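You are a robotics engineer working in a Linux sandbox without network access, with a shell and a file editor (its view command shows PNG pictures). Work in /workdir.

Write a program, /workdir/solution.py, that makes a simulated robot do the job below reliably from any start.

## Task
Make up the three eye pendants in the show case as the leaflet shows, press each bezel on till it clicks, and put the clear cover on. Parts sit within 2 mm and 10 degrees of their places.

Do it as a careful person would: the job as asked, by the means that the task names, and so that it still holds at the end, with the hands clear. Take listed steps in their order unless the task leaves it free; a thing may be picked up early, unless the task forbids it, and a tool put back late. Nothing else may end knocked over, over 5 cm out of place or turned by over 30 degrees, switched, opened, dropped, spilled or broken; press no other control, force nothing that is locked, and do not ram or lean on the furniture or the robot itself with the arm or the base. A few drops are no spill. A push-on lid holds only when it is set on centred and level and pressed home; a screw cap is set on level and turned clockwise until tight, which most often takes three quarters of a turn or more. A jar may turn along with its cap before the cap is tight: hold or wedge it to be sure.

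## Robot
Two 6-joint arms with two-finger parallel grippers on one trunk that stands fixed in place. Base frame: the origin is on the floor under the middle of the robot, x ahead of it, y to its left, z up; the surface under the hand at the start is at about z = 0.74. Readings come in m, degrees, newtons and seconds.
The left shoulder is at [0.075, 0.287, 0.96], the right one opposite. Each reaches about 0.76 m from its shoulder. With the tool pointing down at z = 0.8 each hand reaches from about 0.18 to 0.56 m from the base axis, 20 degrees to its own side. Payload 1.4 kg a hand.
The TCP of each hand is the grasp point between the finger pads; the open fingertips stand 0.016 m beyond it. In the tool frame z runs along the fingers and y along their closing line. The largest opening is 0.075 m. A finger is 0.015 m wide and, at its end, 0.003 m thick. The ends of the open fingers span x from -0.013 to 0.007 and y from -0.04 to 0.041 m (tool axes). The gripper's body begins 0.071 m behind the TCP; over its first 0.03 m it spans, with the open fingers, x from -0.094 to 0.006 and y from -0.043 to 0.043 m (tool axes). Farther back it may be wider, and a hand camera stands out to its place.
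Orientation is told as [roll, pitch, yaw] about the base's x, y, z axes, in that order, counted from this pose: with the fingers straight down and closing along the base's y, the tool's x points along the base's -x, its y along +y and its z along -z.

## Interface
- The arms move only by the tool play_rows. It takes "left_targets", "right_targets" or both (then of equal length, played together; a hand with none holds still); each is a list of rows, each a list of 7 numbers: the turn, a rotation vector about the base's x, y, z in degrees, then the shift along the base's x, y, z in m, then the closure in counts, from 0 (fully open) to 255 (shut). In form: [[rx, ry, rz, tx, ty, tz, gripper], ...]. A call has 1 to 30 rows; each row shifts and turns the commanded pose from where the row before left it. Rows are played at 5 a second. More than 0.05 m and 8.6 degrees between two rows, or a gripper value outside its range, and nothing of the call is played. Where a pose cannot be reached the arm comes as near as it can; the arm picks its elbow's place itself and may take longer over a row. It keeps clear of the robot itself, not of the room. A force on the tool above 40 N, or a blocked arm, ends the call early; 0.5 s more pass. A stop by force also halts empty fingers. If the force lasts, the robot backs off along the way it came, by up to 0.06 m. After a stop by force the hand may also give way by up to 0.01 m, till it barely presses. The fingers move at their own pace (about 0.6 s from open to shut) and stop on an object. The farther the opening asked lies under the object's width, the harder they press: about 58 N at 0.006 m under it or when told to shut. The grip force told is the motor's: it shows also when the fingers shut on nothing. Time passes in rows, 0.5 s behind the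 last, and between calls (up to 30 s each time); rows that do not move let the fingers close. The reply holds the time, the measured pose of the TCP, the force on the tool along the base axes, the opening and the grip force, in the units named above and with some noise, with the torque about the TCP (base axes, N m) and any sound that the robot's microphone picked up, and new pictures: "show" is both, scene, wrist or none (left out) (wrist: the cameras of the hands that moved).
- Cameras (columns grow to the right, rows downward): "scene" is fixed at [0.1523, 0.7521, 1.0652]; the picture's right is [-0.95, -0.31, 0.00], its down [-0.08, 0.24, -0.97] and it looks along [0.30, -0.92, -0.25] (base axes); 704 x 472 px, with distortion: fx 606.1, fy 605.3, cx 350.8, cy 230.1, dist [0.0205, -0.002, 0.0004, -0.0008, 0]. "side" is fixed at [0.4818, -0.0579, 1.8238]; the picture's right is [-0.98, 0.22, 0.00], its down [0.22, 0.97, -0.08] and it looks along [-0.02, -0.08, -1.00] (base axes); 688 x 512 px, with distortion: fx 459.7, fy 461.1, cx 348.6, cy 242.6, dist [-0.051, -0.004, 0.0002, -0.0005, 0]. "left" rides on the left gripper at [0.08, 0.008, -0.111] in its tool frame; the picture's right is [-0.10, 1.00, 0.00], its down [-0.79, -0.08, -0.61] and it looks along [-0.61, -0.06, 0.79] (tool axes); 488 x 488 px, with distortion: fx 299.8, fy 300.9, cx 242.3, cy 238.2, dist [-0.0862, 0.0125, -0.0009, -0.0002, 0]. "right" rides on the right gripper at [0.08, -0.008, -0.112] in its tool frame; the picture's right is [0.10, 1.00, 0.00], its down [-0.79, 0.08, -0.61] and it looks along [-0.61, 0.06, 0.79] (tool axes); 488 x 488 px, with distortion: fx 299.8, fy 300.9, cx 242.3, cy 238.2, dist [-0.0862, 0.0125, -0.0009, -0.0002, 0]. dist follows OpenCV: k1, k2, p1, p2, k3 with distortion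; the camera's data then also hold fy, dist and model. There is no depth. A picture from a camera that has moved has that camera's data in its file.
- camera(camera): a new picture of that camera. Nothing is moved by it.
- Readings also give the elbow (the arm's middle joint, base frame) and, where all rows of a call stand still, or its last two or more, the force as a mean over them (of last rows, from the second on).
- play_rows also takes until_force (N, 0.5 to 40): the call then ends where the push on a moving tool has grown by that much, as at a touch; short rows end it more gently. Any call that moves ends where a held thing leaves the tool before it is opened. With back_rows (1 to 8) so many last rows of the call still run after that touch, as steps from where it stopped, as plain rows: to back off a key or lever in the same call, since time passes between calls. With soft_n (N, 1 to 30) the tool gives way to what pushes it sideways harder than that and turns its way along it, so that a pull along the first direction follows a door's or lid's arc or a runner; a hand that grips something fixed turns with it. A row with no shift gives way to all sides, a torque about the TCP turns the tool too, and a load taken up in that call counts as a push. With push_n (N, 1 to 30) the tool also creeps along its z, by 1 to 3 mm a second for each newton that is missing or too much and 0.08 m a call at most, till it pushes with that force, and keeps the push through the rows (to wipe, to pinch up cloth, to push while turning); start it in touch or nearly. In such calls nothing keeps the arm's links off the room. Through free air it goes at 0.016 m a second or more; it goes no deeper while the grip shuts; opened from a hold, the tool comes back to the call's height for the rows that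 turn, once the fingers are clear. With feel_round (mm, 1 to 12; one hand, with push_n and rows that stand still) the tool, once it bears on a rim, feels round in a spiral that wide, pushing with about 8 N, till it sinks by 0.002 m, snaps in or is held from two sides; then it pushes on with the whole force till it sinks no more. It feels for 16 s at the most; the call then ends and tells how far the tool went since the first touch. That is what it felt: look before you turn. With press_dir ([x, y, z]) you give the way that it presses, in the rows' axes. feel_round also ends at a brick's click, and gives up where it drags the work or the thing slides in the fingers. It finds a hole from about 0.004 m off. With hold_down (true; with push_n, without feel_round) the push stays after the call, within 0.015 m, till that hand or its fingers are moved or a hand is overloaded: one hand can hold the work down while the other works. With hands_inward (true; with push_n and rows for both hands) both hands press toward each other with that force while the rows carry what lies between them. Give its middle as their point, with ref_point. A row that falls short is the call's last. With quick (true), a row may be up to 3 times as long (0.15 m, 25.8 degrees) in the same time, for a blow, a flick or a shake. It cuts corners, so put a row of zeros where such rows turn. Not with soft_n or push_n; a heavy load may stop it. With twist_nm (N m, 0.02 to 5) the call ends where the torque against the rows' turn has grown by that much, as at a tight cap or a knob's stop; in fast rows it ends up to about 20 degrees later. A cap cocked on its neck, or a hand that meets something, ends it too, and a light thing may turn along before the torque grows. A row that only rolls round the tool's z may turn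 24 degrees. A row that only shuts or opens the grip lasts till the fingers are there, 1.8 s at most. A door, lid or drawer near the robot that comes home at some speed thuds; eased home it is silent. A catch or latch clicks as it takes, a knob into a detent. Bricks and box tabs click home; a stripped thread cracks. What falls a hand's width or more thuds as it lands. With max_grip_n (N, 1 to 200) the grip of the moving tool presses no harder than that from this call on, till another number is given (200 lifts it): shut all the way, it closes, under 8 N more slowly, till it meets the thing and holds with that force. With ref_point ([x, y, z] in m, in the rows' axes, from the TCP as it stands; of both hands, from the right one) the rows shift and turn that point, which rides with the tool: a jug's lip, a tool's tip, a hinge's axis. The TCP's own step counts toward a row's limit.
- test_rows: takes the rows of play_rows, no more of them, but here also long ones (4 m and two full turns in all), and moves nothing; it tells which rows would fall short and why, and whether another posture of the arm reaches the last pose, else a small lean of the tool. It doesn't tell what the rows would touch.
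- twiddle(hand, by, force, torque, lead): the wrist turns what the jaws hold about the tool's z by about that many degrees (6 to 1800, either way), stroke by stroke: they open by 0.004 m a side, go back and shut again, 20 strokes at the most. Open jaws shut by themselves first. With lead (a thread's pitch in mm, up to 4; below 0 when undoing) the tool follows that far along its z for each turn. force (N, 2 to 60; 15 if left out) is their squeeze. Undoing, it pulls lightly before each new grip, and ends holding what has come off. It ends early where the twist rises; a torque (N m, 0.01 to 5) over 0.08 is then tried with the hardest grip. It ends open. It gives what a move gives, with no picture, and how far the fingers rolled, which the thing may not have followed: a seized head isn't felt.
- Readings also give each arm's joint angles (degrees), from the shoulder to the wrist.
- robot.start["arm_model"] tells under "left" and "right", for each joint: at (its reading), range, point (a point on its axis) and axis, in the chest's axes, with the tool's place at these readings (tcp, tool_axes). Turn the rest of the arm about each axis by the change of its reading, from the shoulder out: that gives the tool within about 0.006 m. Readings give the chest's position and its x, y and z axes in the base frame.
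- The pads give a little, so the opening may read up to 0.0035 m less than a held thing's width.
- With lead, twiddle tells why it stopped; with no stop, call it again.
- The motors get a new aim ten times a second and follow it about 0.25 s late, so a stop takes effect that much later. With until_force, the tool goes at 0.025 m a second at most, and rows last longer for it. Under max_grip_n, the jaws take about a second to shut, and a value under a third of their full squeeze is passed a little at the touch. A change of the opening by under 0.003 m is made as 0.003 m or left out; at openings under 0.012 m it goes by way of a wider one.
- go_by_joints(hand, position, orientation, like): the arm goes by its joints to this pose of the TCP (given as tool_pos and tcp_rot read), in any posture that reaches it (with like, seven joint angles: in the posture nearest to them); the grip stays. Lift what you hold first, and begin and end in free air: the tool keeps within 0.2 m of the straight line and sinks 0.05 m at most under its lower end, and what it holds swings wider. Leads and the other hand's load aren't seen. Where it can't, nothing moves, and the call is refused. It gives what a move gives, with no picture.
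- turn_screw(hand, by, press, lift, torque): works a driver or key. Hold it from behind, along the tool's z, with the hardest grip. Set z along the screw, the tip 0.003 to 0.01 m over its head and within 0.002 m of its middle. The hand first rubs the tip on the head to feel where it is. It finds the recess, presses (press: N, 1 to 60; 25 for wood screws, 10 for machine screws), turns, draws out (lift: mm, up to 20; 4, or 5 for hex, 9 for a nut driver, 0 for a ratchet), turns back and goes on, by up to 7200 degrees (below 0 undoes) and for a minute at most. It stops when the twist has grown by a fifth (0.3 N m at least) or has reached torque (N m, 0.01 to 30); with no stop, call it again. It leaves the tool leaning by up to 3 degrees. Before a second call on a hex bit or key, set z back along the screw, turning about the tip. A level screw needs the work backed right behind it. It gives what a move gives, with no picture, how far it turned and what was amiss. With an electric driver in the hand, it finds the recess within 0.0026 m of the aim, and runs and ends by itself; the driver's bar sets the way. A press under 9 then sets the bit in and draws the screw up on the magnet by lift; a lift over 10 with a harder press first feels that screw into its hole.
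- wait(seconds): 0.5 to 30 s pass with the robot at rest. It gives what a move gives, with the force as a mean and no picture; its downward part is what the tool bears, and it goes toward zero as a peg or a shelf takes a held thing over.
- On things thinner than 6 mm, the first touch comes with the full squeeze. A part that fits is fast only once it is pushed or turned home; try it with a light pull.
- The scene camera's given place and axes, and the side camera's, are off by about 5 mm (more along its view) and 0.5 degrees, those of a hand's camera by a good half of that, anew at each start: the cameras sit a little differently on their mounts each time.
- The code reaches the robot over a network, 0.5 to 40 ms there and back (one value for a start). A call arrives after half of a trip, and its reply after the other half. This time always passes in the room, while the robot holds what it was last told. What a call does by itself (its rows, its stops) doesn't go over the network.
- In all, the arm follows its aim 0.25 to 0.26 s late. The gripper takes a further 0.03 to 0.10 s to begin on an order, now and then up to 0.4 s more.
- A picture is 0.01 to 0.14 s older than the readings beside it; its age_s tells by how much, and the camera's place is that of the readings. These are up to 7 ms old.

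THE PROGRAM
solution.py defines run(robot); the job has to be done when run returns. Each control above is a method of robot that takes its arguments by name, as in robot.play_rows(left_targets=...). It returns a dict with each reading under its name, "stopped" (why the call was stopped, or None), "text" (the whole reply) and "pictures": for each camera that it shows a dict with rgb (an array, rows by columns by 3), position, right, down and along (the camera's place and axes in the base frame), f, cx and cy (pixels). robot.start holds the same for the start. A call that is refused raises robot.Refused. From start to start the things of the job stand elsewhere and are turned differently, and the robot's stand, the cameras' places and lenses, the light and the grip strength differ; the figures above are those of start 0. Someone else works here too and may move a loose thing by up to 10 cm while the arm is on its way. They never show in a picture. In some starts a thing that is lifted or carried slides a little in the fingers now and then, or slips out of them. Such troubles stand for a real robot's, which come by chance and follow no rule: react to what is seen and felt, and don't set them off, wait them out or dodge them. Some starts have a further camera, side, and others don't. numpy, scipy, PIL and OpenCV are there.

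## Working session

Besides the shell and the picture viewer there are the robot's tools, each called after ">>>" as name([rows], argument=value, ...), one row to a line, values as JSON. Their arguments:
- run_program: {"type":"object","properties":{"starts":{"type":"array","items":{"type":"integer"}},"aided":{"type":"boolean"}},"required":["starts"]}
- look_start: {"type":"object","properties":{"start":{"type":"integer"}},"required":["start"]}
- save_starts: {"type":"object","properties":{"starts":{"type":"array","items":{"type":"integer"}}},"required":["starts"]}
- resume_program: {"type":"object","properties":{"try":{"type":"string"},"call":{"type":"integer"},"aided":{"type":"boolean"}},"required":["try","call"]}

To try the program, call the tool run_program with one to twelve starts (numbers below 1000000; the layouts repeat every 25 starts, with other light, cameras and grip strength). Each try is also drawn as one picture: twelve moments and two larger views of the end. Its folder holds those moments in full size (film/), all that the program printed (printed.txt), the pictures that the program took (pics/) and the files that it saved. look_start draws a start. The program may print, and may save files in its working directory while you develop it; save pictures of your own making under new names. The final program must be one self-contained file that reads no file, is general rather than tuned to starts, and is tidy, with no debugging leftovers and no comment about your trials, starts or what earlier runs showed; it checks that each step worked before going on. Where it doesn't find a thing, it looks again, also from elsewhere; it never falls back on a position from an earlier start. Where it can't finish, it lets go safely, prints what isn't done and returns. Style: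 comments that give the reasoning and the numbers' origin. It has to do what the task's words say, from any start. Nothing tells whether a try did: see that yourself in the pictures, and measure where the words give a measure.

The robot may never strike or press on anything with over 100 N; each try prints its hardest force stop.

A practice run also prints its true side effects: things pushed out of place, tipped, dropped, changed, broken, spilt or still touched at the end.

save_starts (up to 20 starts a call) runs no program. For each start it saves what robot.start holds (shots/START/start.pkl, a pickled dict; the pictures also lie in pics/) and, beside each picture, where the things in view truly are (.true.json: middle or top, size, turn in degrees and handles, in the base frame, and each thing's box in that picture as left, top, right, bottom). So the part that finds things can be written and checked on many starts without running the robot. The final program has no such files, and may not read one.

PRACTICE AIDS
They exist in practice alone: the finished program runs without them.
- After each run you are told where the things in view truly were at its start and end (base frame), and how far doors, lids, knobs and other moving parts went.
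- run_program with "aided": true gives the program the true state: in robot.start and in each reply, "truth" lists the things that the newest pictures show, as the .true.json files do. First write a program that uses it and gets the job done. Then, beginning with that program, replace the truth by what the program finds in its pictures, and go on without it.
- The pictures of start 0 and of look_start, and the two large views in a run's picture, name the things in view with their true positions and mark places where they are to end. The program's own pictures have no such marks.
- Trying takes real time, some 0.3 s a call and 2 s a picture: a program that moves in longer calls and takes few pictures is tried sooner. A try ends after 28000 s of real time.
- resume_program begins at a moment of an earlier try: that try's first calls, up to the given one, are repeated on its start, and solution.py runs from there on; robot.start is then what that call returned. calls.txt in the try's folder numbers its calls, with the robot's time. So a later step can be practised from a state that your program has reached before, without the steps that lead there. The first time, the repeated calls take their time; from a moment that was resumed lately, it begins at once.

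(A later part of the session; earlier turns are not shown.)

```bash
cd /workdir; cat src/a_base.py src/b_arm.py src/c_view.py
```

```text
"""Make up three eye pendants in the show case and put its cover on."""
import functools

import cv2
import numpy as np
from scipy.spatial.transform import Rotation

MM, DEG = 0.001, np.pi / 180
TABLE = 0.74
X, Y, Z = np.eye(3)


class Trouble(Exception):
    """A step did not come off; the message says what was seen or felt."""


# ---------------------------------------------------------------- geometry

def turn(axis, angle):
    """Rotation matrix about a unit axis; a stack of them for an array of angles."""
    cross = np.cross(np.eye(3), axis)
    angle = np.asarray(angle, float)[..., None, None]
    return np.eye(3) + np.sin(angle) * cross + (1 - np.cos(angle)) * (cross @ cross)


def frame(axes=np.eye(3), origin=(0, 0, 0)):
    """A 4 x 4 pose, or a stack of poses."""
    axes, origin = np.asarray(axes), np.asarray(origin)
    pose = np.zeros(np.broadcast_shapes(axes.shape[:-2], origin.shape[:-1]) + (4, 4))
    pose[..., :3, :3], pose[..., :3, 3], pose[..., 3, 3] = axes, origin, 1
    return pose


def small(twist):
    """The pose that turns by twist[:3] and shifts by twist[3:]."""
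    return frame(cv2.Rodrigues(np.array(twist[:3], float))[0], twist[3:])


def twist_of(pose):
    return np.r_[Rotation.from_matrix(pose[:3, :3]).as_rotvec(), pose[:3, 3]]


def carry(pose, points):
    return np.asarray(points) @ pose[:3, :3].T + pose[:3, 3]


def wrap(angle, period=2 * np.pi):
    return (angle + period / 2) % period - period / 2


def heading(vector):
    return np.arctan2(vector[..., 1], vector[..., 0])


def level(angle):
    """The level unit vector with this heading."""
    return np.stack([np.cos(angle), np.sin(angle), np.zeros_like(angle)], -1)


def hand_axes(yaw, lean):
    """Tool axes with a level closing line and the fingers leaning out along the heading yaw."""
    return turn(Z, yaw) @ turn(Y, np.pi - np.asarray(lean))


inv, norm = np.linalg.inv, np.linalg.norm

# ---------------------------------------------------------------- the arm's links

# Link lengths and ranges are those of robot.start["arm_model"].
SHOULDER = np.array([0.06, 0.3, 0.9598])
JOINT_AXES = [Z, Y, Y, Y, X, Z]
LINKS = np.array([[0.02, 0, 0], [0, 0, 0.264], [-0.0602, 0, 0.245], [0, 0, 0.074],
                  [0, 0, 0], [0.044, 0, 0.1662]])
# The ranges are cut short by the few degrees that friction and a press add to a motor's aim.
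LOWEST = np.array([-100, -30, 27, -78, -75, -110]) * DEG
HIGHEST = np.array([100, 110, 165, 82, 75, 110]) * DEG


def link_frames(side, q):
    """The frame behind each of the six joints, and the tool's."""
    axes, origin, frames = np.eye(3), SHOULDER * [1, side, 1], []
    for axis, angle, link in zip(JOINT_AXES, q, LINKS):
        axes = axes @ turn(axis, angle)
        frames.append(frame(axes, origin))
        origin = origin + axes @ link
    return frames + [frame(axes, origin)]


def tool_pose(side, q):
    return link_frames(side, q)[-1]


def jacobian(side, q, point=(0, 0, 0)):
    """Turn and shift of a point of the tool for a unit turn of each joint (base axes)."""
    *frames, tool = link_frames(side, q)
    axes = np.array([f[:3, :3] @ axis for f, axis in zip(frames, JOINT_AXES)])
    levers = carry(tool, point) - np.array([f[:3, 3] for f in frames])
    return np.vstack([axes.T, np.cross(axes, levers).T])


def solve_joints(side, pose):
    """Joint angles for a tool pose or a stack of them.

    A pose too far away gives the nearest one, with the elbow just outside its range.
    """
    axes = pose[..., :3, :3]
    wrist = pose[..., :3, 3] - axes @ LINKS[5] - SHOULDER * [1, side, 1]
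    swing = heading(wrist)
    axes = turn(Z, -swing) @ axes
    tilt = -np.arcsin(np.clip(axes[..., 1, 2], -1, 1))
    pitch = np.arctan2(axes[..., 0, 2], axes[..., 2, 2]) % (2 * np.pi)
    roll = heading((turn(X, -tilt) @ turn(Y, -pitch) @ axes)[..., 0])
    out = norm(wrist[..., :2], axis=-1) - LINKS[0, 0] - LINKS[3, 2] * np.sin(pitch)
    up = wrist[..., 2] - LINKS[3, 2] * np.cos(pitch)
    upper, fore = LINKS[1, 2], norm(LINKS[2])
    cosine = (out**2 + up**2 - upper**2 - fore**2) / (2 * upper * fore)
    bend = np.arccos(np.clip(cosine, -1, np.cos(13 * DEG)))
    lift = np.arctan2(out, up) - np.arctan2(fore * np.sin(bend), upper + fore * np.cos(bend))
    elbow = bend + np.arctan2(-LINKS[2, 0], LINKS[2, 2])
    return np.stack([swing, lift, elbow, pitch - lift - elbow, tilt, roll], -1)


def in_range(q):
    return ((q >= LOWEST) & (q <= HIGHEST)).all(-1)


# ---------------------------------------------------------------- moving an arm

# A joint comes to rest short of its aim by about this much, whichever way it went.
FRICTION = np.array([0.35, 0.9, 0.45, 0.4, 0.42, 0.45]) * DEG
# Torque for a radian between aim and joint, from pressing the fingertips on the table.
STIFFNESS = np.array([80, 76, 80, 19, 15, 12.])
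WIDEST = 0.075
# The fingertips' corner on the camera's side (tool frame): their lowest point when they lean out.
TIP = np.array([0.006, 0, 0.016])


def hand_outline(opening):
    """Points on the outside of the fingers, the gripper's body and the camera (tool frame)."""
    points = []
    for up in np.array([0, 4, 9, 16, 25, 36, 50, 67]) * MM:
        # A finger is a wedge: 10 mm by 3 mm at its end, and wider on the side away from the camera.
        for x in np.linspace(TIP[0], -0.004 - 0.95 * up - 6 * up**2, 3 + int(up / 0.012)):
            for y in (opening / 2, opening / 2 + 0.003 + 0.3 * up):
                points += [(x, y, TIP[2] - up), (x, -y, TIP[2] - up)]
    for x, z in ((0.097, -0.098), (0.111, -0.116), (0.063, -0.124)):
        points += [(x, y, z) for y in (-0.03, -0.01, 0.01, 0.03)]
    return np.array(points)


class Arm:
    """One arm, steered joint by joint.

    Friction holds each joint anywhere within a band round its aim. So the aims are kept as joint
    angles, each is set beyond its goal by the friction, and the rows are worked out from them.
    """

    def __init__(self, robot, name):
        self.robot, self.name = robot, name
        self.side = 1 if name == "left" else -1
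        self.closure = 0
        self.read(robot.start)
        self.aim = self.q.copy()
        self.sag = np.zeros(6)      # middle of the friction band, learnt from each move's end
        self.snaps = 0              # how many the microphone has heard
        self.true_pose = lambda q: tool_pose(self.side, q)      # the Rig puts a better one here

    def read(self, reply):
        """Take in a reply. Joint angles and tool pose are both rounded; together they are finer."""
        def told(what):
            return np.array(reply[f"{self.name}_{what}"], float)

        mirror = np.where([1, 0, 0, 0, 1, 1], -self.side, 1)
        q = (np.delete(told("joint angles"), 2) - [0, 0, 0, 0, 90, 0]) * DEG * mirror
        axes = Rotation.from_euler("xyz", told("tcp_rot"), degrees=True).as_matrix() @ turn(Y, np.pi)
        own = tool_pose(self.side, q)
        miss = np.r_[twist_of(frame(axes) @ inv(own))[:3], told("tool_pos") - own[:3, 3]]
        weight = 1 / np.repeat([0.06 * DEG, 0.1 * MM, 0.035 * DEG], [3, 3, 6])
        system = np.vstack([jacobian(self.side, q), np.eye(6)]) * weight[:, None]
        self.q = q + np.linalg.lstsq(system, np.r_[miss, np.zeros(6)] * weight, rcond=None)[0]
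        self.force, self.moment = told("wrist_force"), told("moment")
        self.opening, self.squeeze = float(told("gripper_width")), float(told("grasp_force"))

    def rows_to(self, aim):
        """Rows that take the aim there on a straight line in joint space, within a row's limits."""
        for count in range(1, 200):
            poses = [tool_pose(self.side, q) for q in np.linspace(self.aim, aim, count + 1)]
            rows = np.array([[*twist_of(b @ inv(a))[:3] / DEG, *(b - a)[:3, 3], self.closure]
                             for a, b in zip(poses, poses[1:])])
            if norm(rows[:, :3], axis=1).max() < 8 and norm(rows[:, 3:6], axis=1).max() < 0.04:
                break
        self.aim = np.array(aim)
        return rows.tolist()

    def play(self, aims, **options):
        rows = [row for aim in aims for row in self.rows_to(aim)]
        for first in range(0, len(rows), 30):
            reply = self.robot.play_rows(**{f"{self.name}_targets": rows[first:first + 30]}, **options)
            self.read(reply)
            self.snaps += any(word in str(reply.get("heard")) for word in ("snap", "click"))
            if reply["stopped"] or "out of reach" in reply["text"]:
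                # The rest of the rows is lost, so the aim is taken from what the motors bear.
                load = jacobian(self.side, self.q).T @ np.r_[self.moment, self.force]
                self.aim, self.sag = self.q - load / STIFFNESS, np.zeros(6)
                raise Trouble(f"the {self.name} arm was stopped: {reply['stopped'] or 'out of reach'}")

    def follow(self, path, free=True):
        """Go through these joint angles, and rest in the middle of the friction band."""
        path = np.array([self.q, *path])
        way = np.clip(np.diff(path, axis=0) / (0.3 * DEG), -1, 1)
        aims = path[1:] + self.sag + way * FRICTION
        self.play([*aims, aims[-1], path[-1] + self.sag])
        if free:
            self.sag += 0.6 * np.clip(path[-1] - self.q, -DEG, DEG) * np.abs(way[-1])

    def raised(self, q, height):
        """The posture with the tool this much higher, or the nearest that the joints allow."""
        return self.shifted(q, height * Z)

    def shifted(self, q, shift):
        pose = frame(origin=shift) @ tool_pose(self.side, q)
        return np.clip(solve_joints(self.side, pose), LOWEST, HIGHEST)

    def lowest(self, q):
        return carry(self.true_pose(q), hand_outline(self.opening))[:, 2].min()

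    def drawn_in(self, q):
        """The posture with the fingertips near enough to swing clear of the leaflets at the back."""
        out = (carry(self.true_pose(q), TIP) - SHOULDER * [1, self.side, 1]) * [1, 1, 0]
        return self.shifted(q, out * min(0, 0.58 / norm(out) - 1))

    def upward(self, q, floor):
        """A path straight up from a posture till all of the hand is above the floor."""
        short = floor - self.lowest(q)
        steps = int(np.ceil(short / 0.02))
        return [self.raised(q, short * (k + 1) / steps) for k in range(steps)]

    def travel(self, goal, floor=TABLE + 0.075):
        """Up, across and down to a posture. The default floor clears the cover's knob by 2 cm."""
        up, down = self.upward(self.q, floor), self.upward(goal, floor)
        corners = [(up or [self.q])[-1], (down or [goal])[-1]]
        if abs(goal[0] - self.q[0]) > 8 * DEG:
            corners[1:1] = map(self.drawn_in, corners)
        across = [q for a, b in zip(corners, corners[1:]) if np.abs(b - a).max() > 1e-6
                  for q in np.linspace(a, b, int(np.abs(b - a).max() / (6 * DEG)) + 2)[1:]]
        for q in across[:-1]:
            while self.lowest(q) < floor - 0.008:
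                q[1] -= 0.5 * DEG
        path = [*up, *across, *down[-2::-1]]
        self.follow(path + [goal] if down or not path else path)

    def rise(self, height):
        """Straight up, slowly at first."""
        self.follow([self.raised(self.q, share * height) for share in (0.2, 0.5, 1)])

    def posture(self, bearing, reach, height, lean):
        """Joint angles with the tool this far out; a positive bearing is toward the other arm."""
        yaw = -self.side * bearing
        origin = SHOULDER * [1, self.side, 0] + reach * level(yaw) + height * Z
        return np.clip(solve_joints(self.side, frame(hand_axes(yaw, lean), origin)), LOWEST, HIGHEST)

    def park(self):
        """Out of the other arm's way."""
        self.travel(self.posture(-12 * DEG, 0.26, 0.97, 0))

    def lever(self, q):
        """How far the fingertips sink for a radian of the shoulder joint."""
        return -jacobian(self.side, q, TIP)[5, 1]

    def sink(self, depth):
        """Lower the hand by the shoulder joint alone: the others stick, and so add no scatter."""
        aim = self.aim.copy()
        aim[1] = self.q[1] + self.sag[1] + FRICTION[1] + depth / self.lever(self.q)
        self.play([*np.linspace(self.aim, aim, 4)[1:], aim])

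    def tip_height(self):
        return carry(self.true_pose(self.q), TIP)[2]

    def land(self, depth):
        """Sink by about this much and on till the fingertips rest on something."""
        self.sink(depth + 2 * MM)
        for _ in range(4):
            before = self.tip_height()
            self.sink(5 * MM)
            if before - self.tip_height() < 1.2 * MM:
                return
        raise Trouble("the fingers found nothing to rest on")

    def push(self, force, point=TIP, rows=3):
        """Bear on something with this force at this point of the tool; no force relaxes the arm."""
        wind = jacobian(self.side, self.q, point)[3:].T @ force / STIFFNESS
        aim = self.q + self.sag + wind + np.clip(wind, -FRICTION, FRICTION)
        self.play([*np.linspace(self.aim, aim, rows + 1)[1:], aim])

    def grip(self, opening, force=None):
        self.closure = int(round(np.clip(255 * (1 - opening / WIDEST), 0, 255)))
        self.play([self.aim], **({"max_grip_n": force} if force else {}))


# ---------------------------------------------------------------- where the hands truly are

class Rig:
    """Kalman filter for what the readings do not show, and for the place of the case.

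    For each arm it holds the joints' zero errors, their give under the arm's own weight and the
    camera's shift on its mount. Pictures of the case and of the fingertips correct them.
    """
    ZERO, GIVE, MOUNT = slice(0, 6), slice(6, 12), slice(12, 18)
    # Sizes of these errors, from fitting them to some hundred pictures of the case.
    USUAL_GIVE = np.array([0, 0.07, 0, 0.55, 1.2, 0]) * DEG
    SPREAD = np.r_[np.array([0.8, 1.5, 1.4, 1.4, 1.9, 2.7, 0, 0.05, 0.1, 0.2, 0.9, 0]) * DEG,
                   [0.3 * DEG] * 3, [4 * MM] * 3]
    PLAY = 0.14 * DEG
    # Rough masses of the links behind joints 2 to 6, and their middles in the links' frames.
    MASSES = [(1.3, (0, 0, 0.13)), (1.0, (-0.03, 0, 0.12)), (0.45, (0, 0, 0.05)),
              (0.4, (0, 0, 0)), (0.7, (0.004, 0, 0.066))]

    def __init__(self, robot, arms):
        self.state = np.r_[np.tile(np.r_[np.zeros(6), self.USUAL_GIVE, np.zeros(6)], 2), np.zeros(3)]
        self.doubt = np.diag(np.r_[self.SPREAD, self.SPREAD, np.zeros(3)] ** 2)
        self.mounts = {}
        self.contents = []      # hulls of what lies in the case, in its frame
        for arm in arms:
            arm.true_pose = functools.partial(self.tool, arm)
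            picture = robot.start["pictures"][arm.name]
            axes = Rotation.from_matrix(np.array([picture[k] for k in ("right", "down", "along")]).T)
            self.mounts[arm] = inv(tool_pose(arm.side, arm.q)) @ frame(axes.as_matrix(), picture["position"])

    def own(self, arm):
        return self.state[:18] if arm.side > 0 else self.state[18:36]

    def error(self, arm, q):
        """How far each joint truly is from its reading."""
        frames = link_frames(arm.side, q)[:6]
        middles = np.array([carry(f, middle) for f, (_, middle) in zip(frames[1:], self.MASSES)])
        weights = np.outer([mass for mass, _ in self.MASSES], -9.81 * Z)
        moments = np.cumsum(np.cross(middles, weights)[::-1], 0)[::-1]
        moments -= np.cross([f[:3, 3] for f in frames[1:]], np.cumsum(weights[::-1], 0)[::-1])
        torque = np.r_[0, [m @ f[:3, :3] @ axis for m, f, axis in zip(moments, frames[1:], JOINT_AXES[1:])]]
        return self.own(arm)[self.ZERO] + self.own(arm)[self.GIVE] * torque

    def tool(self, arm, q=None):
        q = arm.q if q is None else q
        return tool_pose(arm.side, q + self.error(arm, q))

    def joints(self, arm, pose):
        """The readings at which the tool truly has this pose."""
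        q = solve_joints(arm.side, pose)
        return q - self.error(arm, q - self.error(arm, q))

    def mount(self, arm):
        return self.mounts[arm] @ small(self.own(arm)[self.MOUNT])

    def camera(self, arm, q):
        return self.tool(arm, q) @ self.mount(arm)

    @property
    def case(self):
        """The case's frame: on the table under its middle, x along it, the rings' gaps toward +y."""
        x, y, yaw = self.state[36:]
        return frame(turn(Z, yaw), (x, y, TABLE))

    def put_case(self, pose):
        """Start afresh on the case, at about this pose."""
        self.state[36:] = *pose[:2, 3], heading(pose[:3, 0])
        self.doubt[36:], self.doubt[:, 36:] = 0, 0
        self.loosen_case(0.05, 15 * DEG)

    def loosen_case(self, shift, twist):
        self.doubt[36:, 36:] += np.diag(np.square([shift, shift, twist]))

    def slope(self, miss):
        """Derivative of miss() by the state."""
        base, columns = miss(), []
        for k in range(len(self.state)):
            self.state[k] += 1e-6
            columns.append((miss() - base) / 1e-6)
            self.state[k] -= 1e-6
        return np.array(columns).T

    def surprise(self, miss, noise):
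        """How far a measurement lies from what is expected, in standard deviations."""
        slope, off = self.slope(miss), miss()
        return np.sqrt(off @ inv(slope @ self.doubt @ slope.T + noise) @ off)

    def learn(self, miss, noise):
        """Take in a measurement: miss() is zero but for noise of this covariance."""
        before = self.state.copy()
        for _ in range(2):
            slope = self.slope(miss)
            gain = self.doubt @ slope.T @ inv(slope @ self.doubt @ slope.T + noise)
            self.state = before - gain @ (miss() + slope @ (before - self.state))
        self.doubt -= gain @ slope @ self.doubt

    def touch(self, arm, height):
        """The fingertips rest on something at this height."""
        measurement = (lambda: np.array([arm.tip_height() - height])), np.eye(1) * (1.2 * MM) ** 2
        if self.surprise(*measurement) < 4:
            self.learn(*measurement)

    def play(self, arm, q, pose):
        """Covariance that the joints' play gives to a pose seen from the hand, in that pose's axes."""
        effect = np.kron(np.eye(2), pose[:3, :3].T) @ jacobian(
            arm.side, q, (inv(self.tool(arm, q)) @ pose)[:3, 3])
        return effect @ effect.T * self.PLAY**2


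# ---------------------------------------------------------------- pictures

TABLE_COLOUR = np.array([0.8, 0.9, 1.0], np.float32)


class View:
    """A picture of a hand's camera, scaled so that the blue-grey table has TABLE_COLOUR."""

    def __init__(self, rig, arm, picture):
        self.rig, self.arm, self.q, self.opening = rig, arm, arm.q.copy(), arm.opening
        self.focal = np.array([picture["f"], picture.get("fy", picture["f"])])
        self.centre = np.array([picture["cx"], picture["cy"]])
        self.dist = np.array(picture.get("dist", np.zeros(5)), float)
        rgb = picture["rgb"].astype(np.float32)
        self.size = np.array(rgb.shape[1::-1])
        self.hand = self.hand_mask()
        # The table is the bluest large thing in sight.
        colours = cv2.blur(rgb, (5, 5))[~self.hand][::7]
        colours = colours[colours[:, 2] > 0.5 * np.percentile(colours[:, 2], 90)]
        blueness = np.log((colours[:, 2] + 1) / (colours[:, 0] + 1))
        table = np.median(colours[blueness > np.percentile(blueness, 93) - 0.15], 0)
        self.image = rgb * (TABLE_COLOUR / np.maximum(table, 1))
        # Colour limits lie round the colours measured in many lights.
        red, green, blue = np.moveaxis(np.maximum(cv2.GaussianBlur(self.image, None, 0.6), 0.004), -1, 0)
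        blueness = np.log(blue / red)
        around = cv2.medianBlur(np.uint8(np.clip(blueness + 0.5, 0, 1)[::4, ::4] * 255), 41) / 255 - 0.5
        grey = (blueness > -0.3) & (red > 0.3)
        self.has = {
            "table": (blueness > -0.08) & (blueness < 0.6) & (green < 1.1 * blue) & (blue > 0.3),
            "red": (red > 2.4 * green + 0.02) & (red > 1.8 * blue),
            "gold": (green > 0.62 * red) & (green < 0.92 * red) & (blue < 0.36 * red) & (red > 0.2),
            "grey": grey,
            "silver": grey & (cv2.resize(around, rgb.shape[1::-1]) - blueness > 0.08),
            "black": (np.maximum(red, blue) < 0.25) & (red < 2 * blue + 0.03),
            "green": (green > 1.15 * red) & (green > 1.15 * blue) & (green > 0.1),
            "blue": (blue > 1.75 * red) & (blue > 0.2),
            "orange": (green > 0.35 * red) & (green < 0.76 * red) & (blue < 0.32 * red) & (red > 0.25)}

    @property
    def pose(self):
        return self.rig.camera(self.arm, self.q)

    def pixels(self, points):
        """Pixels of points in the camera's frame."""
        flat = np.clip(points[..., :2] / np.maximum(points[..., 2:], 1e-3), -1.4, 1.4)
        x, y, r2 = flat[..., 0], flat[..., 1], (flat**2).sum(-1)
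        k1, k2, p1, p2, k3 = self.dist
        bulge = 1 + r2 * (k1 + r2 * (k2 + r2 * k3))
        return np.stack([x * bulge + 2 * p1 * x * y + p2 * (r2 + 2 * x * x),
                         y * bulge + p1 * (r2 + 2 * y * y) + 2 * p2 * x * y], -1) * self.focal + self.centre

    def sample(self, pixels, image=None):
        return cv2.remap(self.image if image is None else image, np.float32(pixels), None,
                         cv2.INTER_CUBIC, borderMode=cv2.BORDER_REPLICATE)

    def share(self, pixels, mask):
        """A mask's value at these pixels, from 0 to 1; 0 where the picture does not show them."""
        return cv2.remap(np.float32(mask & ~self.hand), np.float32(pixels), None, cv2.INTER_LINEAR)

    def shows(self, pixels, hidden=None):
        """Whether these pixels are in the picture and not hidden (by the hand, if no mask is given)."""
        at = np.clip(np.round(pixels).astype(int), 0, self.size - 1)
        hidden = self.hand if hidden is None else hidden
        return ((pixels > 2) & (pixels < self.size - 3)).all(-1) & ~hidden[at[..., 1], at[..., 0]]

    def covered(self, shapes, margin):
        """Mask of these convex shapes (each a set of points in the camera's frame), widened by pixels."""
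        mask = np.zeros(self.size[::-1], np.uint8)
        for points in shapes:
            cv2.fillConvexPoly(mask, cv2.convexHull(np.round(self.pixels(points)).astype(np.int32)), 1)
        return cv2.dilate(mask, np.ones((2 * margin + 1,) * 2)) > 0

    def hand_mask(self):
        fingers = hand_outline(self.opening + 1e-4)
        fingers = fingers[fingers[:, 0] < 0.01]
        body = [(x, y, z) for x in (-0.094, 0.008) for y in (-0.075, 0.075) for z in (-0.052, -0.11)]
        shapes = (fingers[fingers[:, 1] < 0], fingers[fingers[:, 1] > 0], body)
        return self.covered([carry(inv(self.rig.mount(self.arm)), shape) for shape in shapes], 2)

    def from_above(self, plane, shape, step):
        """Pixels of a grid on this plane's x and y, with the plane's origin in its middle."""
        rows, columns = [(np.arange(count) - count // 2) * step for count in shape]
        seen = inv(self.pose) @ plane
        return np.float32(self.pixels(
            seen[:3, 3] + rows[:, None, None] * seen[:3, 0] + columns[:, None] * seen[:3, 1]))

    def find_edges(self, pixels, normals, colours, reach):
        """The strongest edge within reach pixels of each point, across its line, and its strength.

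        A row of colours weighs red, green and blue to something that rises along the normal;
        a row of zeros stands for any change.
        """
        steps = np.arange(-reach - 1.5, reach + 1.6, 0.5)
        line = pixels[:, None] + steps[:, None] * normals[:, None]
        beside = normals[:, None, ::-1] * [1, -1]
        profile = (self.sample(line - beside) + self.sample(line) + self.sample(line + beside)) / 3
        change, steps = profile[:, 4:] - profile[:, :-4], steps[2:-2]
        rise = np.where(colours.any(1)[:, None], (change * colours[:, None]).sum(-1), norm(change, axis=-1))
        peaks = (rise[:, 1:-1] >= rise[:, :-2]) & (rise[:, 1:-1] >= rise[:, 2:])
        best = np.argmax(peaks * rise[:, 1:-1] * np.exp(-0.7 * (steps[1:-1] / reach) ** 2), 1)
        each = np.arange(len(best))
        before, top, after = (rise[each, best + k] for k in range(3))
        finer = np.clip((before - after) / np.minimum(2 * (before - 2 * top + after), -1e-6), -1, 1)
        return pixels + (steps[best + 1] + 0.5 * finer)[:, None] * normals, top * peaks[each, best]


class Fit:
    """A model's edges fitted to a view, starting from a pose (base frame) with this covariance.

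    edges(eye) gives points, their lines' directions and colour weights in the model's frame, as seen
    from eye. The search narrows through reaches (pixels). Results: pose, info (inverse covariance
    from the picture alone), count of points in sight, and share of those that lie on an edge.
    """
    # Neighbouring points err alike, so each counts as less sure than its 0.25 pixel of scatter.
    NOISE = 1.0

    def __init__(self, view, edges, pose, doubt, reaches, hidden=None, faint=0.035):
        camera = view.pose
        start = seen = inv(camera) @ pose
        prior = inv(doubt + 1e-12 * np.eye(6))
        for reach in reaches:
            points, lines, colours = edges(inv(seen)[:3, 3])
            pixels = view.pixels(carry(seen, points))
            motion = (view.pixels(carry(seen, points + 1e-5 * np.eye(3)[:, None])) - pixels) / 1e-5
            along = np.einsum("kni,nk->ni", motion, lines)
            normals = along[:, ::-1] * [-1, 1] / (norm(along, axis=1)[:, None] + 1e-12)
            hits, strength = view.find_edges(pixels, normals, colours, reach)
            sight = view.shows(pixels, hidden)
            used = sight & view.shows(hits, hidden) & (strength > faint)
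            across = np.einsum("kni,ni->nk", motion, normals)
            slope = np.hstack([np.cross(points, across), across])
            miss = offset = ((hits - pixels) * normals).sum(1)
            strayed = prior @ twist_of(inv(start) @ seen)
            for _ in range(5):
                weight = used / (1 + (miss / (0.25 * reach)) ** 2) / self.NOISE**2
                self.info = slope.T @ (slope * weight[:, None])
                step = np.linalg.solve(self.info + prior, slope.T @ (weight * offset) - strayed)
                miss = offset - slope @ step
            seen = seen @ small(step)
        self.pose, self.seen = camera @ seen, seen
        self.count = sight.sum()
        self.share = (used & (np.abs(miss) < 0.8)).sum() / max(self.count, 1)
        self.trace = pixels, used, miss, sight  #DBG


def spread(tilt, twist, across, up):
    """Covariance of a pose whose z stands upright."""
    return np.diag(np.square([tilt, tilt, twist, across, across, up]))


def outline(circles, angles, eye, side):
    """Points and directions of the outline that circles (radius, height) round z have from eye.

    side is 1 for the outline of a body and -1 for that of a hole through it.
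    """
    circles, out = np.asarray(circles), level(angles)
    points = out[:, None] * circles[:, :1] + Z * circles[:, 1:]
    rays = points - eye
    best = np.argmax(side * np.arctan2((rays * out[:, None]).sum(-1), -rays[..., 2]), 1)
    return points[np.arange(len(angles)), best], level(angles + np.pi / 2)


def box_sides(half, counts):
    """Points along a level rectangle, their lines' directions and the outward normals."""
    parts = []
    for k, out in enumerate(level(np.arange(4) * np.pi / 2)):
        line = np.cross(Z, out)
        offsets = np.linspace(-1, 1, counts[1 - k % 2]) * (half[1 - k % 2] - 0.004)
        points = out * half[k % 2] + np.outer(offsets, line)
        parts.append(np.stack(np.broadcast_arrays(points, line, out)))
    return np.concatenate(parts, 1)


def box_corners(half, low, high):
    return np.array([(x * half[0], y * half[1], z) for x in (-1, 1) for y in (-1, 1) for z in (low, high)])


def find_fingertips(rig, arm, views):
    """Correct the camera's mount by the open fingertips, which are dark in every view."""
    brightest = np.percentile([view.image.mean(2) for view in views], 70, axis=0).astype(np.float32)
    # The corner that shows stands 2.4 mm short of where the finger touches.
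    tips = TIP - 2.4 * MM * Z + np.outer([-1, 1], Y) * (views[0].opening / 2 + 1.5 * MM)

    def expected():
        return views[0].pixels(carry(inv(rig.mount(arm)), tips))

    found = []
    for corner in expected() - 35:
        grid = np.stack(np.meshgrid(*np.arange(280)[None] / 4 + corner[:, None]), -1)
        patch = views[0].sample(grid, brightest)
        dark = patch < (np.percentile(patch, 2) + np.median(patch[:40])) / 2
        _, labels = cv2.connectedComponents(dark.astype(np.uint8))
        if not dark[-1].any():
            raise Trouble(f"the {arm.name} camera does not show the fingertips")
        rows, columns = np.nonzero(labels == np.argmax(np.bincount(labels[-1][dark[-1]])))
        found.append(corner + np.array([columns[rows < rows.min() + 10].mean(), rows.min()]) / 4)
    rig.learn(lambda: (expected() - found).ravel(), np.eye(4) * 0.3**2)
    for view in views:
        view.hand = view.hand_mask()
```

```bash
cd /workdir; cat src/d_case.py src/e_parts.py
```

```text
# ---------------------------------------------------------------- the case

# Measured in pictures: a wooden base, a red pad on it, and on that three brass rings with a gap.
BASE_HALF, BASE_TOP = np.array([96, 43]) * MM, 17.3 * MM
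PAD_HALF, PAD_TOP = np.array([87, 32.8]) * MM, 26 * MM
RING_TOP = 30 * MM
RING = np.array([(24.6, 26), (24.6, 30), (20.7, 30), (20, 29.2), (20, 26)]) * MM
SEATS = np.array([(x, -3, 26) for x in (-56.5, 0, 56.5)]) * MM


def case_edges(view, pose):
    """The case's edges for Fit, with colour weights suited to this picture."""
    # Red less a multiple of green is high on the pad and low on brass, whether lit or shaded.
    spokes = SEATS[:, None, None] + 4 * MM * Z + (level(np.linspace(120, 420, 30) * DEG)[:, None]
                                                   * np.linspace(16, 29, 14)[:, None] * MM)
    pixels = view.pixels(carry(inv(view.pose) @ pose, spokes.reshape(90, 14, 3)))
    colours = view.sample(pixels)
    green = colours[..., 1] * (view.shows(pixels) & (colours[..., 0] > 1.2 * colours[..., 2]))
    brass = colours[np.arange(90), green.argmax(1)][green.max(1) >= np.percentile(green.max(1), 60)]
    ratio = np.clip(np.median(brass[:, 0] / (brass[:, 1] + 0.01)), 0.9, 1.6)
    into_pad, out_of_pad, onto_table = np.array([(0.6, -ratio, 0), (-0.45, ratio, 0), (0, 0, 0.5)])

    def edges(eye):
        parts = []
        for seat in SEATS * [1, 1, 0]:
            for side in (1, -1):
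                points, lines = outline(RING, np.linspace(118, 422, 40) * DEG, eye - seat, side)
                parts.append((points + seat, lines, np.tile(side * into_pad, (len(points), 1))))
        for half, low, high, colour in ((PAD_HALF, BASE_TOP, PAD_TOP, out_of_pad),
                                        (BASE_HALF, 0, BASE_TOP, onto_table)):
            points, lines, out = box_sides(half, (24, 10))
            facing = ((eye - points) * out).sum(1) > 0
            points = points + np.outer(np.where(facing, low, high), Z)
            # The pad hides the base's far edges from a low eye; the base's foot is lost in its shadow.
            sight = points + (eye - points) * (PAD_TOP - BASE_TOP) / (eye[2] - BASE_TOP)
            keep = (half is PAD_HALF) | ~facing & (np.abs(sight[:, :2]) > PAD_HALF + 2 * MM).any(1)
            parts.append((points[keep], lines[keep], np.tile(colour, (keep.sum(), 1))))
        return [np.vstack(column) for column in zip(*parts)]

    return edges


def red_patches(view):
    """Pose and area of each large red patch, taken to lie at the height of the pad."""
    step, plane = 2 * MM, frame(origin=(*view.pose[:2, 3], TABLE + PAD_TOP))
    red = np.uint8(view.share(view.from_above(plane, (450, 450), step), view.has["red"]) > 0.5)
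    red = cv2.morphologyEx(red, cv2.MORPH_CLOSE, np.ones((11, 11)))
    for contour in cv2.findContours(red, cv2.RETR_EXTERNAL, cv2.CHAIN_APPROX_NONE)[0]:
        if cv2.contourArea(contour) * step**2 > PAD_HALF.prod():
            (column, row), (wide, high), angle = cv2.minAreaRect(contour)
            yaw = (90 if wide > high else 0) * DEG - angle * DEG
            yield plane @ frame(turn(Z, yaw), ((row - 225) * step, (column - 225) * step, -PAD_TOP))


def fit_case(view, pose, doubt, wide):
    """A good fit of the case, starting from this pose, or None."""
    for reaches in [(16, 12, 9, 7, 5)] * wide + [(5, 4, 3, 2, 2)]:
        contents = [carry(inv(view.pose) @ pose, shape) for shape in view.rig.contents]
        fit = Fit(view, case_edges(view, pose), pose, doubt, reaches, view.hand | view.covered(contents, 1))
        pose = fit.pose
    return fit if fit.share > 0.7 and fit.count > (110 if wide else 50) else None


def spot_case(views):
    """The best fit of the case in these views, with no idea of where it is: (view, fit) or None."""
    fits = [(view, fit_case(view, patch @ frame(turn(Z, flip)), spread(4 * DEG, 8 * DEG, 0.015, 0.01), True))
            for view in views for patch in red_patches(view) for flip in (0, np.pi)]
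    return max(((view, fit) for view, fit in fits if fit and fit.pose[2, 2] > 0.95),
               key=lambda pair: pair[1].share ** 3 * pair[1].count, default=None)


def learn_case(view, fit):
    rig = view.rig
    noise = (inv(fit.info + 1e-6 * np.eye(6)) + spread(0.25 * DEG, 0.1 * DEG, 0.3 * MM, 0.3 * MM)
             + rig.play(view.arm, view.q, fit.pose))
    measurement = (lambda: twist_of(inv(view.pose @ fit.seen) @ rig.case)), noise
    dbg("   case", fit.share, fit.count, "surprise", rig.surprise(*measurement), measurement[0]() * np.repeat([1 / DEG, 1e3], 3))  #DBG
    if rig.surprise(*measurement) > 5.5:
        rig.put_case(fit.pose)      # no error of the arm explains that: the case has been moved
    rig.learn(*measurement)


def follow_case(view, anywhere=True):
    """Fit the case where it is thought to be, else anywhere in the view, and learn from that."""
    rig, expected = view.rig, inv(view.pose) @ view.rig.case
    slope = rig.slope(lambda: twist_of(inv(view.pose @ expected) @ rig.case))
    doubt = (slope @ rig.doubt @ slope.T + rig.play(view.arm, view.q, rig.case)
             + spread(0.2 * DEG, 0.2 * DEG, MM, 0.5 * MM))
    fit = fit_case(view, rig.case, doubt, False) or fit_case(view, rig.case, 9 * doubt, True)
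    if anywhere and not fit:
        _, fit = spot_case([view]) or (None, None)
    if fit:
        learn_case(view, fit)
    return fit
# ---------------------------------------------------------------- the parts

# Profiles as circles (radius, height), measured in close pictures. The cover's is that of its knob.
DOME = [(17.5 * np.sin(a), 17.5 * np.cos(a) - 5.5) for a in np.linspace(59, 0, 10) * DEG]
BODY = {"back": np.array([(19.5, 0), (19.5, 4.7), (17.5, 7.3), (16.5, 8.5)]) * MM,
        "eye": np.array([(15, 0), *DOME]) * MM,
        "bezel": np.array([(20.5, 0), (20.5, 7.9), (19.5, 9.4)]) * MM,
        "cover": np.array([(7.2, 42.5), (7.2, 51), (6.2, 52)]) * MM}
PUPIL = np.array([(5.5, 11.2)]) * MM
HOLE = np.array([(14.1, 9.2), (18.6, 0)]) * MM
LUG, LUG_RADIUS = np.array([0, 24, 2.5]) * MM, 4.4 * MM
COVER_HALF, COVER_TOP = np.array([91, 37]) * MM, 34 * MM
# Height of each kind's underside when it is in its place in the case.
HOME = {"back": PAD_TOP, "eye": 32 * MM, "bezel": 31.5 * MM, "cover": BASE_TOP}
# Weights of red, green and blue for something that rises from a thing of this kind to the table.
OFF_DARK, OFF_GOLD, OFF_SILVER, OFF_CLEAR = np.array(
    [(0.33, 0.33, 0.33), (-0.4, 0, 0.5), (-1.6, 0, 1.1), (1.5, 0.5, 0)])
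ROUND = np.linspace(0, 2 * np.pi, 48, endpoint=False)


class Part:
    """A back, an eye, a bezel or the cover.

    Its frame is in the middle of its underside; a back's lug is at +y, the cover is long along x.
    """

    def __init__(self, kind, colour, seat=(0, 0)):
        self.kind, self.colour = kind, colour
        self.name = "cover" if kind == "cover" else f"{colour} {kind}"
        self.radius, self.height = BODY[kind].max(0)
        self.off = {"gold": OFF_GOLD, "silver": OFF_SILVER}.get(colour, OFF_DARK)
        self.home = frame(origin=(*seat[:2], HOME[kind]))       # in the case's frame
        # The fingertips rest on the table beside a part, but on top of the cover.
        self.grip_height = COVER_TOP if kind == "cover" else 0
        self.pose = None            # in the base frame, while it is loose and its place is known
        self.perched = False        # it lies on or against something, not flat on the table
        self.seated = False

    @property
    def grip_point(self):
        return carry(self.pose, self.grip_height * Z)

    def shape(self, margin=0):
        """Points whose hull holds the part; for the cover, its knob."""
        return np.vstack([level(ROUND[::2]) * (radius + margin) + height * Z
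                          for radius, height in BODY[self.kind][[0, 1, -2, -1]]])

    def round_edges(self, eye):
        """Edges for Fit. A silver wall mirrors the table, so there only the top's outline counts."""
        silver = self.colour == "silver"
        lines = [(BODY[self.kind][int(silver):], ROUND, 1, self.off)]
        if self.kind == "bezel":
            lines.append((HOLE[:1] if silver else HOLE, ROUND[::2], -1, -self.off))
        if self.kind == "eye":
            lines.append((PUPIL, ROUND[::2], 1, OFF_DARK))
        parts = [(*outline(circles, at, eye, side), np.tile(colour, (len(at), 1)))
                 for circles, at, side, colour in lines]
        return [np.vstack(column) for column in zip(*parts)]

    def lug_edges(self, eye):
        angles = np.linspace(-15, 195, 16) * DEG
        return LUG + LUG_RADIUS * level(angles), level(angles + np.pi / 2), self.off

    def edges(self, eye):
        edges = self.round_edges(eye)
        if self.kind == "cover":
            edges = [np.vstack(pair) for pair in zip(edges, wall_edges(eye))]
        return edges


def wall_edges(eye):
    """Each sheet of the cover darkens the table a little: its outline, and where its long walls end."""
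    points, lines, out = box_sides(COVER_HALF, (30, 12))
    facing = (((eye - points) * out).sum(1) > 0)[:, None]
    inner = np.abs(points[:, 0]) < COVER_HALF[0] - 0.02
    ends = points + np.where(facing, COVER_TOP * Z, -2 * MM * out)
    return (np.vstack([points + ~facing * COVER_TOP * Z, ends[inner]]), np.vstack([lines, lines[inner]]),
            np.outer(np.repeat([1, -1], [len(points), inner.sum()]), OFF_CLEAR))


def any_colour(edges):
    """The same edges for any background."""
    def plain(eye):
        points, lines, colours = edges(eye)
        return points, lines, 0 * colours
    return plain


def square(half, step):
    steps = np.arange(-round(half / step), round(half / step) + 1) * step
    return np.array([(x, y, 0) for x in steps for y in steps])


def search(view, edges, poses, shifts=np.zeros((1, 3))):
    """Of these poses and shifts (their own axes), the one at which the edges show best; and how well, up to 1."""
    best, camera = (-2, None), inv(view.pose)
    for pose in poses:
        seen = camera @ pose
        points, lines, colours = edges(inv(seen)[:3, 3])
        points = points + shifts[:, None]
        pixels = view.pixels(carry(seen, points))
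        along = view.pixels(carry(seen, points + 1e-4 * lines)) - pixels
        normals = along[..., ::-1] * [-1, 1] / (norm(along, axis=-1)[..., None] + 1e-12)
        change = view.sample(pixels + 1.2 * normals) - view.sample(pixels - 1.2 * normals)
        rise = (change * colours).sum(-1) if np.any(colours) else 0.5 * norm(change, axis=-1)
        scores = (np.tanh(rise / 0.15) * view.shows(pixels)).mean(1)
        if scores.max() > best[0]:
            best = scores.max(), pose @ frame(origin=shifts[scores.argmax()])
    return best[::-1]


def turned(pose, half, step):
    return pose @ frame(turn(Z, np.arange(-half, half + step / 2, step)))


def tilt_of(pose):
    return np.arccos(np.clip(pose[2, 2], -1, 1))


def upright(pose):
    return frame(turn(Z, heading(pose[:3, 0])), pose[:3, 3])


def along_sight(view, pose, height, above=0):
    """The pose moved to this height, so that its point that far above the origin stays on its pixel."""
    ray = pose[:3, 3] + above * Z - view.pose[:3, 3]
    return frame(origin=ray * (height - pose[2, 3]) / min(ray[2], -0.02)) @ pose


# ---------------------------------------------------------------- finding the parts

# Seen from above (radii): the middle of a part, the band that has its colour, and a band beside it.
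BANDS = {"back": ((0, 9), (13, 18), (25, 30)), "bezel": ((0, 8), (15, 19), (25, 30)),
         "eye": ((0, 3), (7, 12), (20, 25)), "cover": ((0, 3), (3, 6), (12, 17))}


def band_mean(image, band, step):
    size = int(band[1] * MM / step) + 1
    radius = norm(np.indices((2 * size + 1,) * 2) - size, axis=0) * step / MM
    kernel = np.float32((radius >= band[0]) & (radius <= band[1]))
    return cv2.filter2D(image, -1, kernel / kernel.sum())


def over_case(rig, pose):
    return (np.abs(carry(inv(rig.case), pose[:3, 3])[:2]) < BASE_HALF).all()


def colour_of(view, part):
    """Where the picture has the part's colour. On the case, all that is grey is silver."""
    if part.colour != "silver":
        return view.has[part.colour]
    top = box_corners(BASE_HALF - 4 * MM, BASE_TOP, BASE_TOP)
    return view.has["silver"] | view.has["grey"] & view.covered([carry(inv(view.pose) @ view.rig.case, top)], 0)


def sightings(view, part):
    """Where the view shows something like the part: (score up to 1, pose) for each place."""
    step, middle = 2 * MM, part.height - 4 * MM
    plane = frame(origin=(*view.pose[:2, 3], TABLE + middle))
    pixels = view.from_above(plane, (360, 360), step)
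    seated = view.covered([carry(inv(view.pose) @ view.rig.case, shape) for shape in view.rig.contents], 0)
    colour = view.share(pixels, colour_of(view, part) & ~seated)
    inside, top, beside = [band_mean(colour, band, step) for band in BANDS[part.kind]]
    if part.colour == "silver":
        # The table is grey, too, in a silver bezel's hole, but darker than the silver.
        bright = [band_mean(view.sample(pixels)[..., 0], band, step) for band in BANDS[part.kind][:2]]
        inside *= np.clip((bright[0] / np.maximum(bright[1], 0.01) - 0.8) / 0.15, 0, 1)
    match = top - beside - 0.5 * (inside if part.kind in ("eye", "bezel") else 1 - inside)
    table = band_mean(view.share(pixels, view.has["table"]), (26, 46), step)
    for _ in range(4):
        row, column = np.unravel_index(match.argmax(), match.shape)
        strength = match[row, column]
        if strength < 0.25:
            return
        match[max(row - 10, 0):row + 11, max(column - 10, 0):column + 11] = 0
        pose, edges = plane @ frame(origin=((row - 180) * step, (column - 180) * step, -middle)), part.round_edges
        on_case = along_sight(view, pose, TABLE + RING_TOP, middle)
        if over_case(view.rig, on_case) and part.kind != "cover":
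            pose, edges = on_case, any_colour(edges)
        elif table[row, column] < 0.15:
            continue        # a picture on a leaflet has no table round it
        pose, _ = search(view, edges, [pose], square(6 * MM, MM))
        fit = Fit(view, edges, pose, spread(DEG, 1e-3, 3 * MM, 2 * MM), (2, 1.5, 1.5))
        # An iris fades toward its rim, so it matches less well than an even colour.
        score, pose = min(1, strength / (0.5 if part.kind == "eye" else 0.9)) * fit.share, upright(fit.pose)
        if part.kind == "cover":
            pose, walls = search(view, wall_edges, turned(pose, 90 * DEG, 2 * DEG))
            score *= min(1, walls / 0.3)
        yield score * (0.8 if over_case(view.rig, pose) else 1) * min(1, 0.25 / norm(fit.seen[:3, 3])) ** 0.25, pose


def fit_perched(view, part, pose):
    """Fit a part that may lie tilted and raised."""
    tilts = [small((*tilt[:2], 0, 0, 0, 0)) for tilt in square(30 * DEG, 10 * DEG) if norm(tilt) < 35 * DEG]
    pivot = frame(origin=2.5 * MM * Z)
    poses = [along_sight(view, upright(pose), pose[2, 3] + up, 5 * MM) @ pivot @ tilt @ inv(pivot)
             for up in (0, 10 * MM) for tilt in tilts]
    edges = part.edges if part.kind == "eye" else any_colour(part.edges)
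    pose, _ = search(view, edges, poses, square(5 * MM, MM))
    return Fit(view, edges, pose, spread(8 * DEG, 1e-3, 4 * MM, 7 * MM), (3, 2, 1.5, 1.5))


def table_round(view, part, pose):
    """The share of a narrow band round the part that shows bare table."""
    seen = inv(view.pose) @ pose
    points, _ = outline(BODY[part.kind], ROUND, inv(seen)[:3, 3], 1)
    pixels = view.pixels(carry(seen, points + level(ROUND) * np.array([3, 5])[:, None, None] * MM))
    return view.share(pixels, view.has["table"] & ~view.has["silver"]).sum() / max(view.shows(pixels).sum(), 1)


def oriented(view, part, pose, half):
    """The pose turned, by up to half, to where a back's lug or the cover's walls show; and how clearly."""
    if part.kind not in ("back", "cover"):
        return pose, 1
    edges = part.lug_edges if part.kind == "back" else wall_edges
    return search(view, edges, turned(pose, half, DEG))


def fit_part(view, part, pose, shifts, up=3 * MM, half=8 * DEG):
    """Fit a part that lies as in this pose but for one of these shifts and a turn of up to half."""
    colours = any_colour if part.kind != "eye" and part.perched else lambda edges: edges
    pose, _ = search(view, colours(part.round_edges), [pose], shifts)
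    tilt, twist = (4 * DEG if part.perched else DEG), 1e-3
    if part.kind == "cover":
        pose, twist = oriented(view, part, pose, half)[0], 2 * DEG
    fit = Fit(view, colours(part.edges), pose, spread(tilt, twist, 3 * MM, up), (2.5, 1.5, 1.5))
    fit.lug = 1
    if part.kind == "back":
        pose, fit.lug = oriented(view, part, fit.pose, half)
        fit.pose = pose if fit.lug > 0.3 else fit.pose
    return fit


def examine(view, part, pose):
    """Take the part's pose, and whether it is perched, from a close view. False if it is something else."""
    part.perched = over_case(view.rig, pose)
    fit = fit_part(view, part, pose, square(4 * MM, MM), half=np.pi if part.kind == "back" else 4 * DEG)
    if part.kind == "eye" or part.perched and part.kind != "cover":
        free = fit_perched(view, part, pose)
        leaning = tilt_of(free.pose) > 10 * DEG and free.share > fit.share
        dbg("   perch", tilt_of(free.pose) / DEG, (free.pose[2, 3] - TABLE) * 1e3, free.share, fit.share, table_round(view, part, free.pose))  #DBG
        if part.perched or leaning or table_round(view, part, free.pose) < 0.65:
            part.perched, fit.pose, fit.share = True, free.pose, free.share
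    part.pose = fit.pose
    dbg("   examine", part.name, fit.share, fit.lug, part.pose[:3, 3] * 1e3, heading(part.pose[:3, 0]) / DEG, part=part.name, pose=part.pose, stage="examine")  #DBG
    if part.kind == "eye":
        pupil = carry(inv(view.pose) @ part.pose, level(ROUND) * 2.5 * MM + PUPIL[0, 1] * Z)
        if np.median(view.sample(view.pixels(pupil)[None])[..., 1]) > 0.25:
            return False
    return fit.share > (0.4 if part.perched else 0.55) and (fit.lug > 0.3 or part.perched)


def off_home(view, part, case):
    """How far the part is seen from its place in the case (base axes), or None if it is not there."""
    home = case @ part.home
    if part.kind == "eye":
        pose, _ = search(view, part.edges, [home], square(8 * MM, 0.7 * MM))
        fit = Fit(view, part.edges, pose, spread(6 * DEG, 1e-3, 3 * MM, 0.7 * MM), (3, 2, 1.5))
        dbg("   eye", fit.share, twist_of(inv(home) @ fit.pose) * np.repeat([1 / DEG, 1e3], 3), (inv(home) @ pose)[:2, 3] * 1e3)  #DBG
        return (fit.pose - home)[:3, 3] * [1, 1, 0] if fit.share > 0.3 else None
    # The middle of the patch that has its colour, in the plane half way up its outline.
    step, size = 0.4 * MM, 160
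    plane = home @ frame(origin=(47 if part.kind == "cover" else 4.3) * MM * Z)
    patch = view.share(view.from_above(plane, (size, size), step), view.has[part.colour.replace("silver", "grey")])
    # Closing mends highlights; opening takes off the lug.
    patch = cv2.morphologyEx(np.uint8(patch > 0.5), cv2.MORPH_CLOSE, np.ones((5, 5)))
    contours = cv2.findContours(patch, cv2.RETR_EXTERNAL, cv2.CHAIN_APPROX_NONE)[0]
    if not contours:
        return None
    patch = cv2.drawContours(0 * patch, [max(contours, key=cv2.contourArea)], 0, 1, -1)
    patch = cv2.morphologyEx(patch, cv2.MORPH_OPEN, cv2.getStructuringElement(cv2.MORPH_ELLIPSE, (27, 27)))
    dbg("   patch", patch.sum() * step**2 / (np.pi * part.radius**2))  #DBG
    if patch.sum() * step**2 < 0.6 * np.pi * part.radius**2:
        return None
    return home[:3, :2] @ (np.argwhere(patch).mean(0) - size // 2) * step
```

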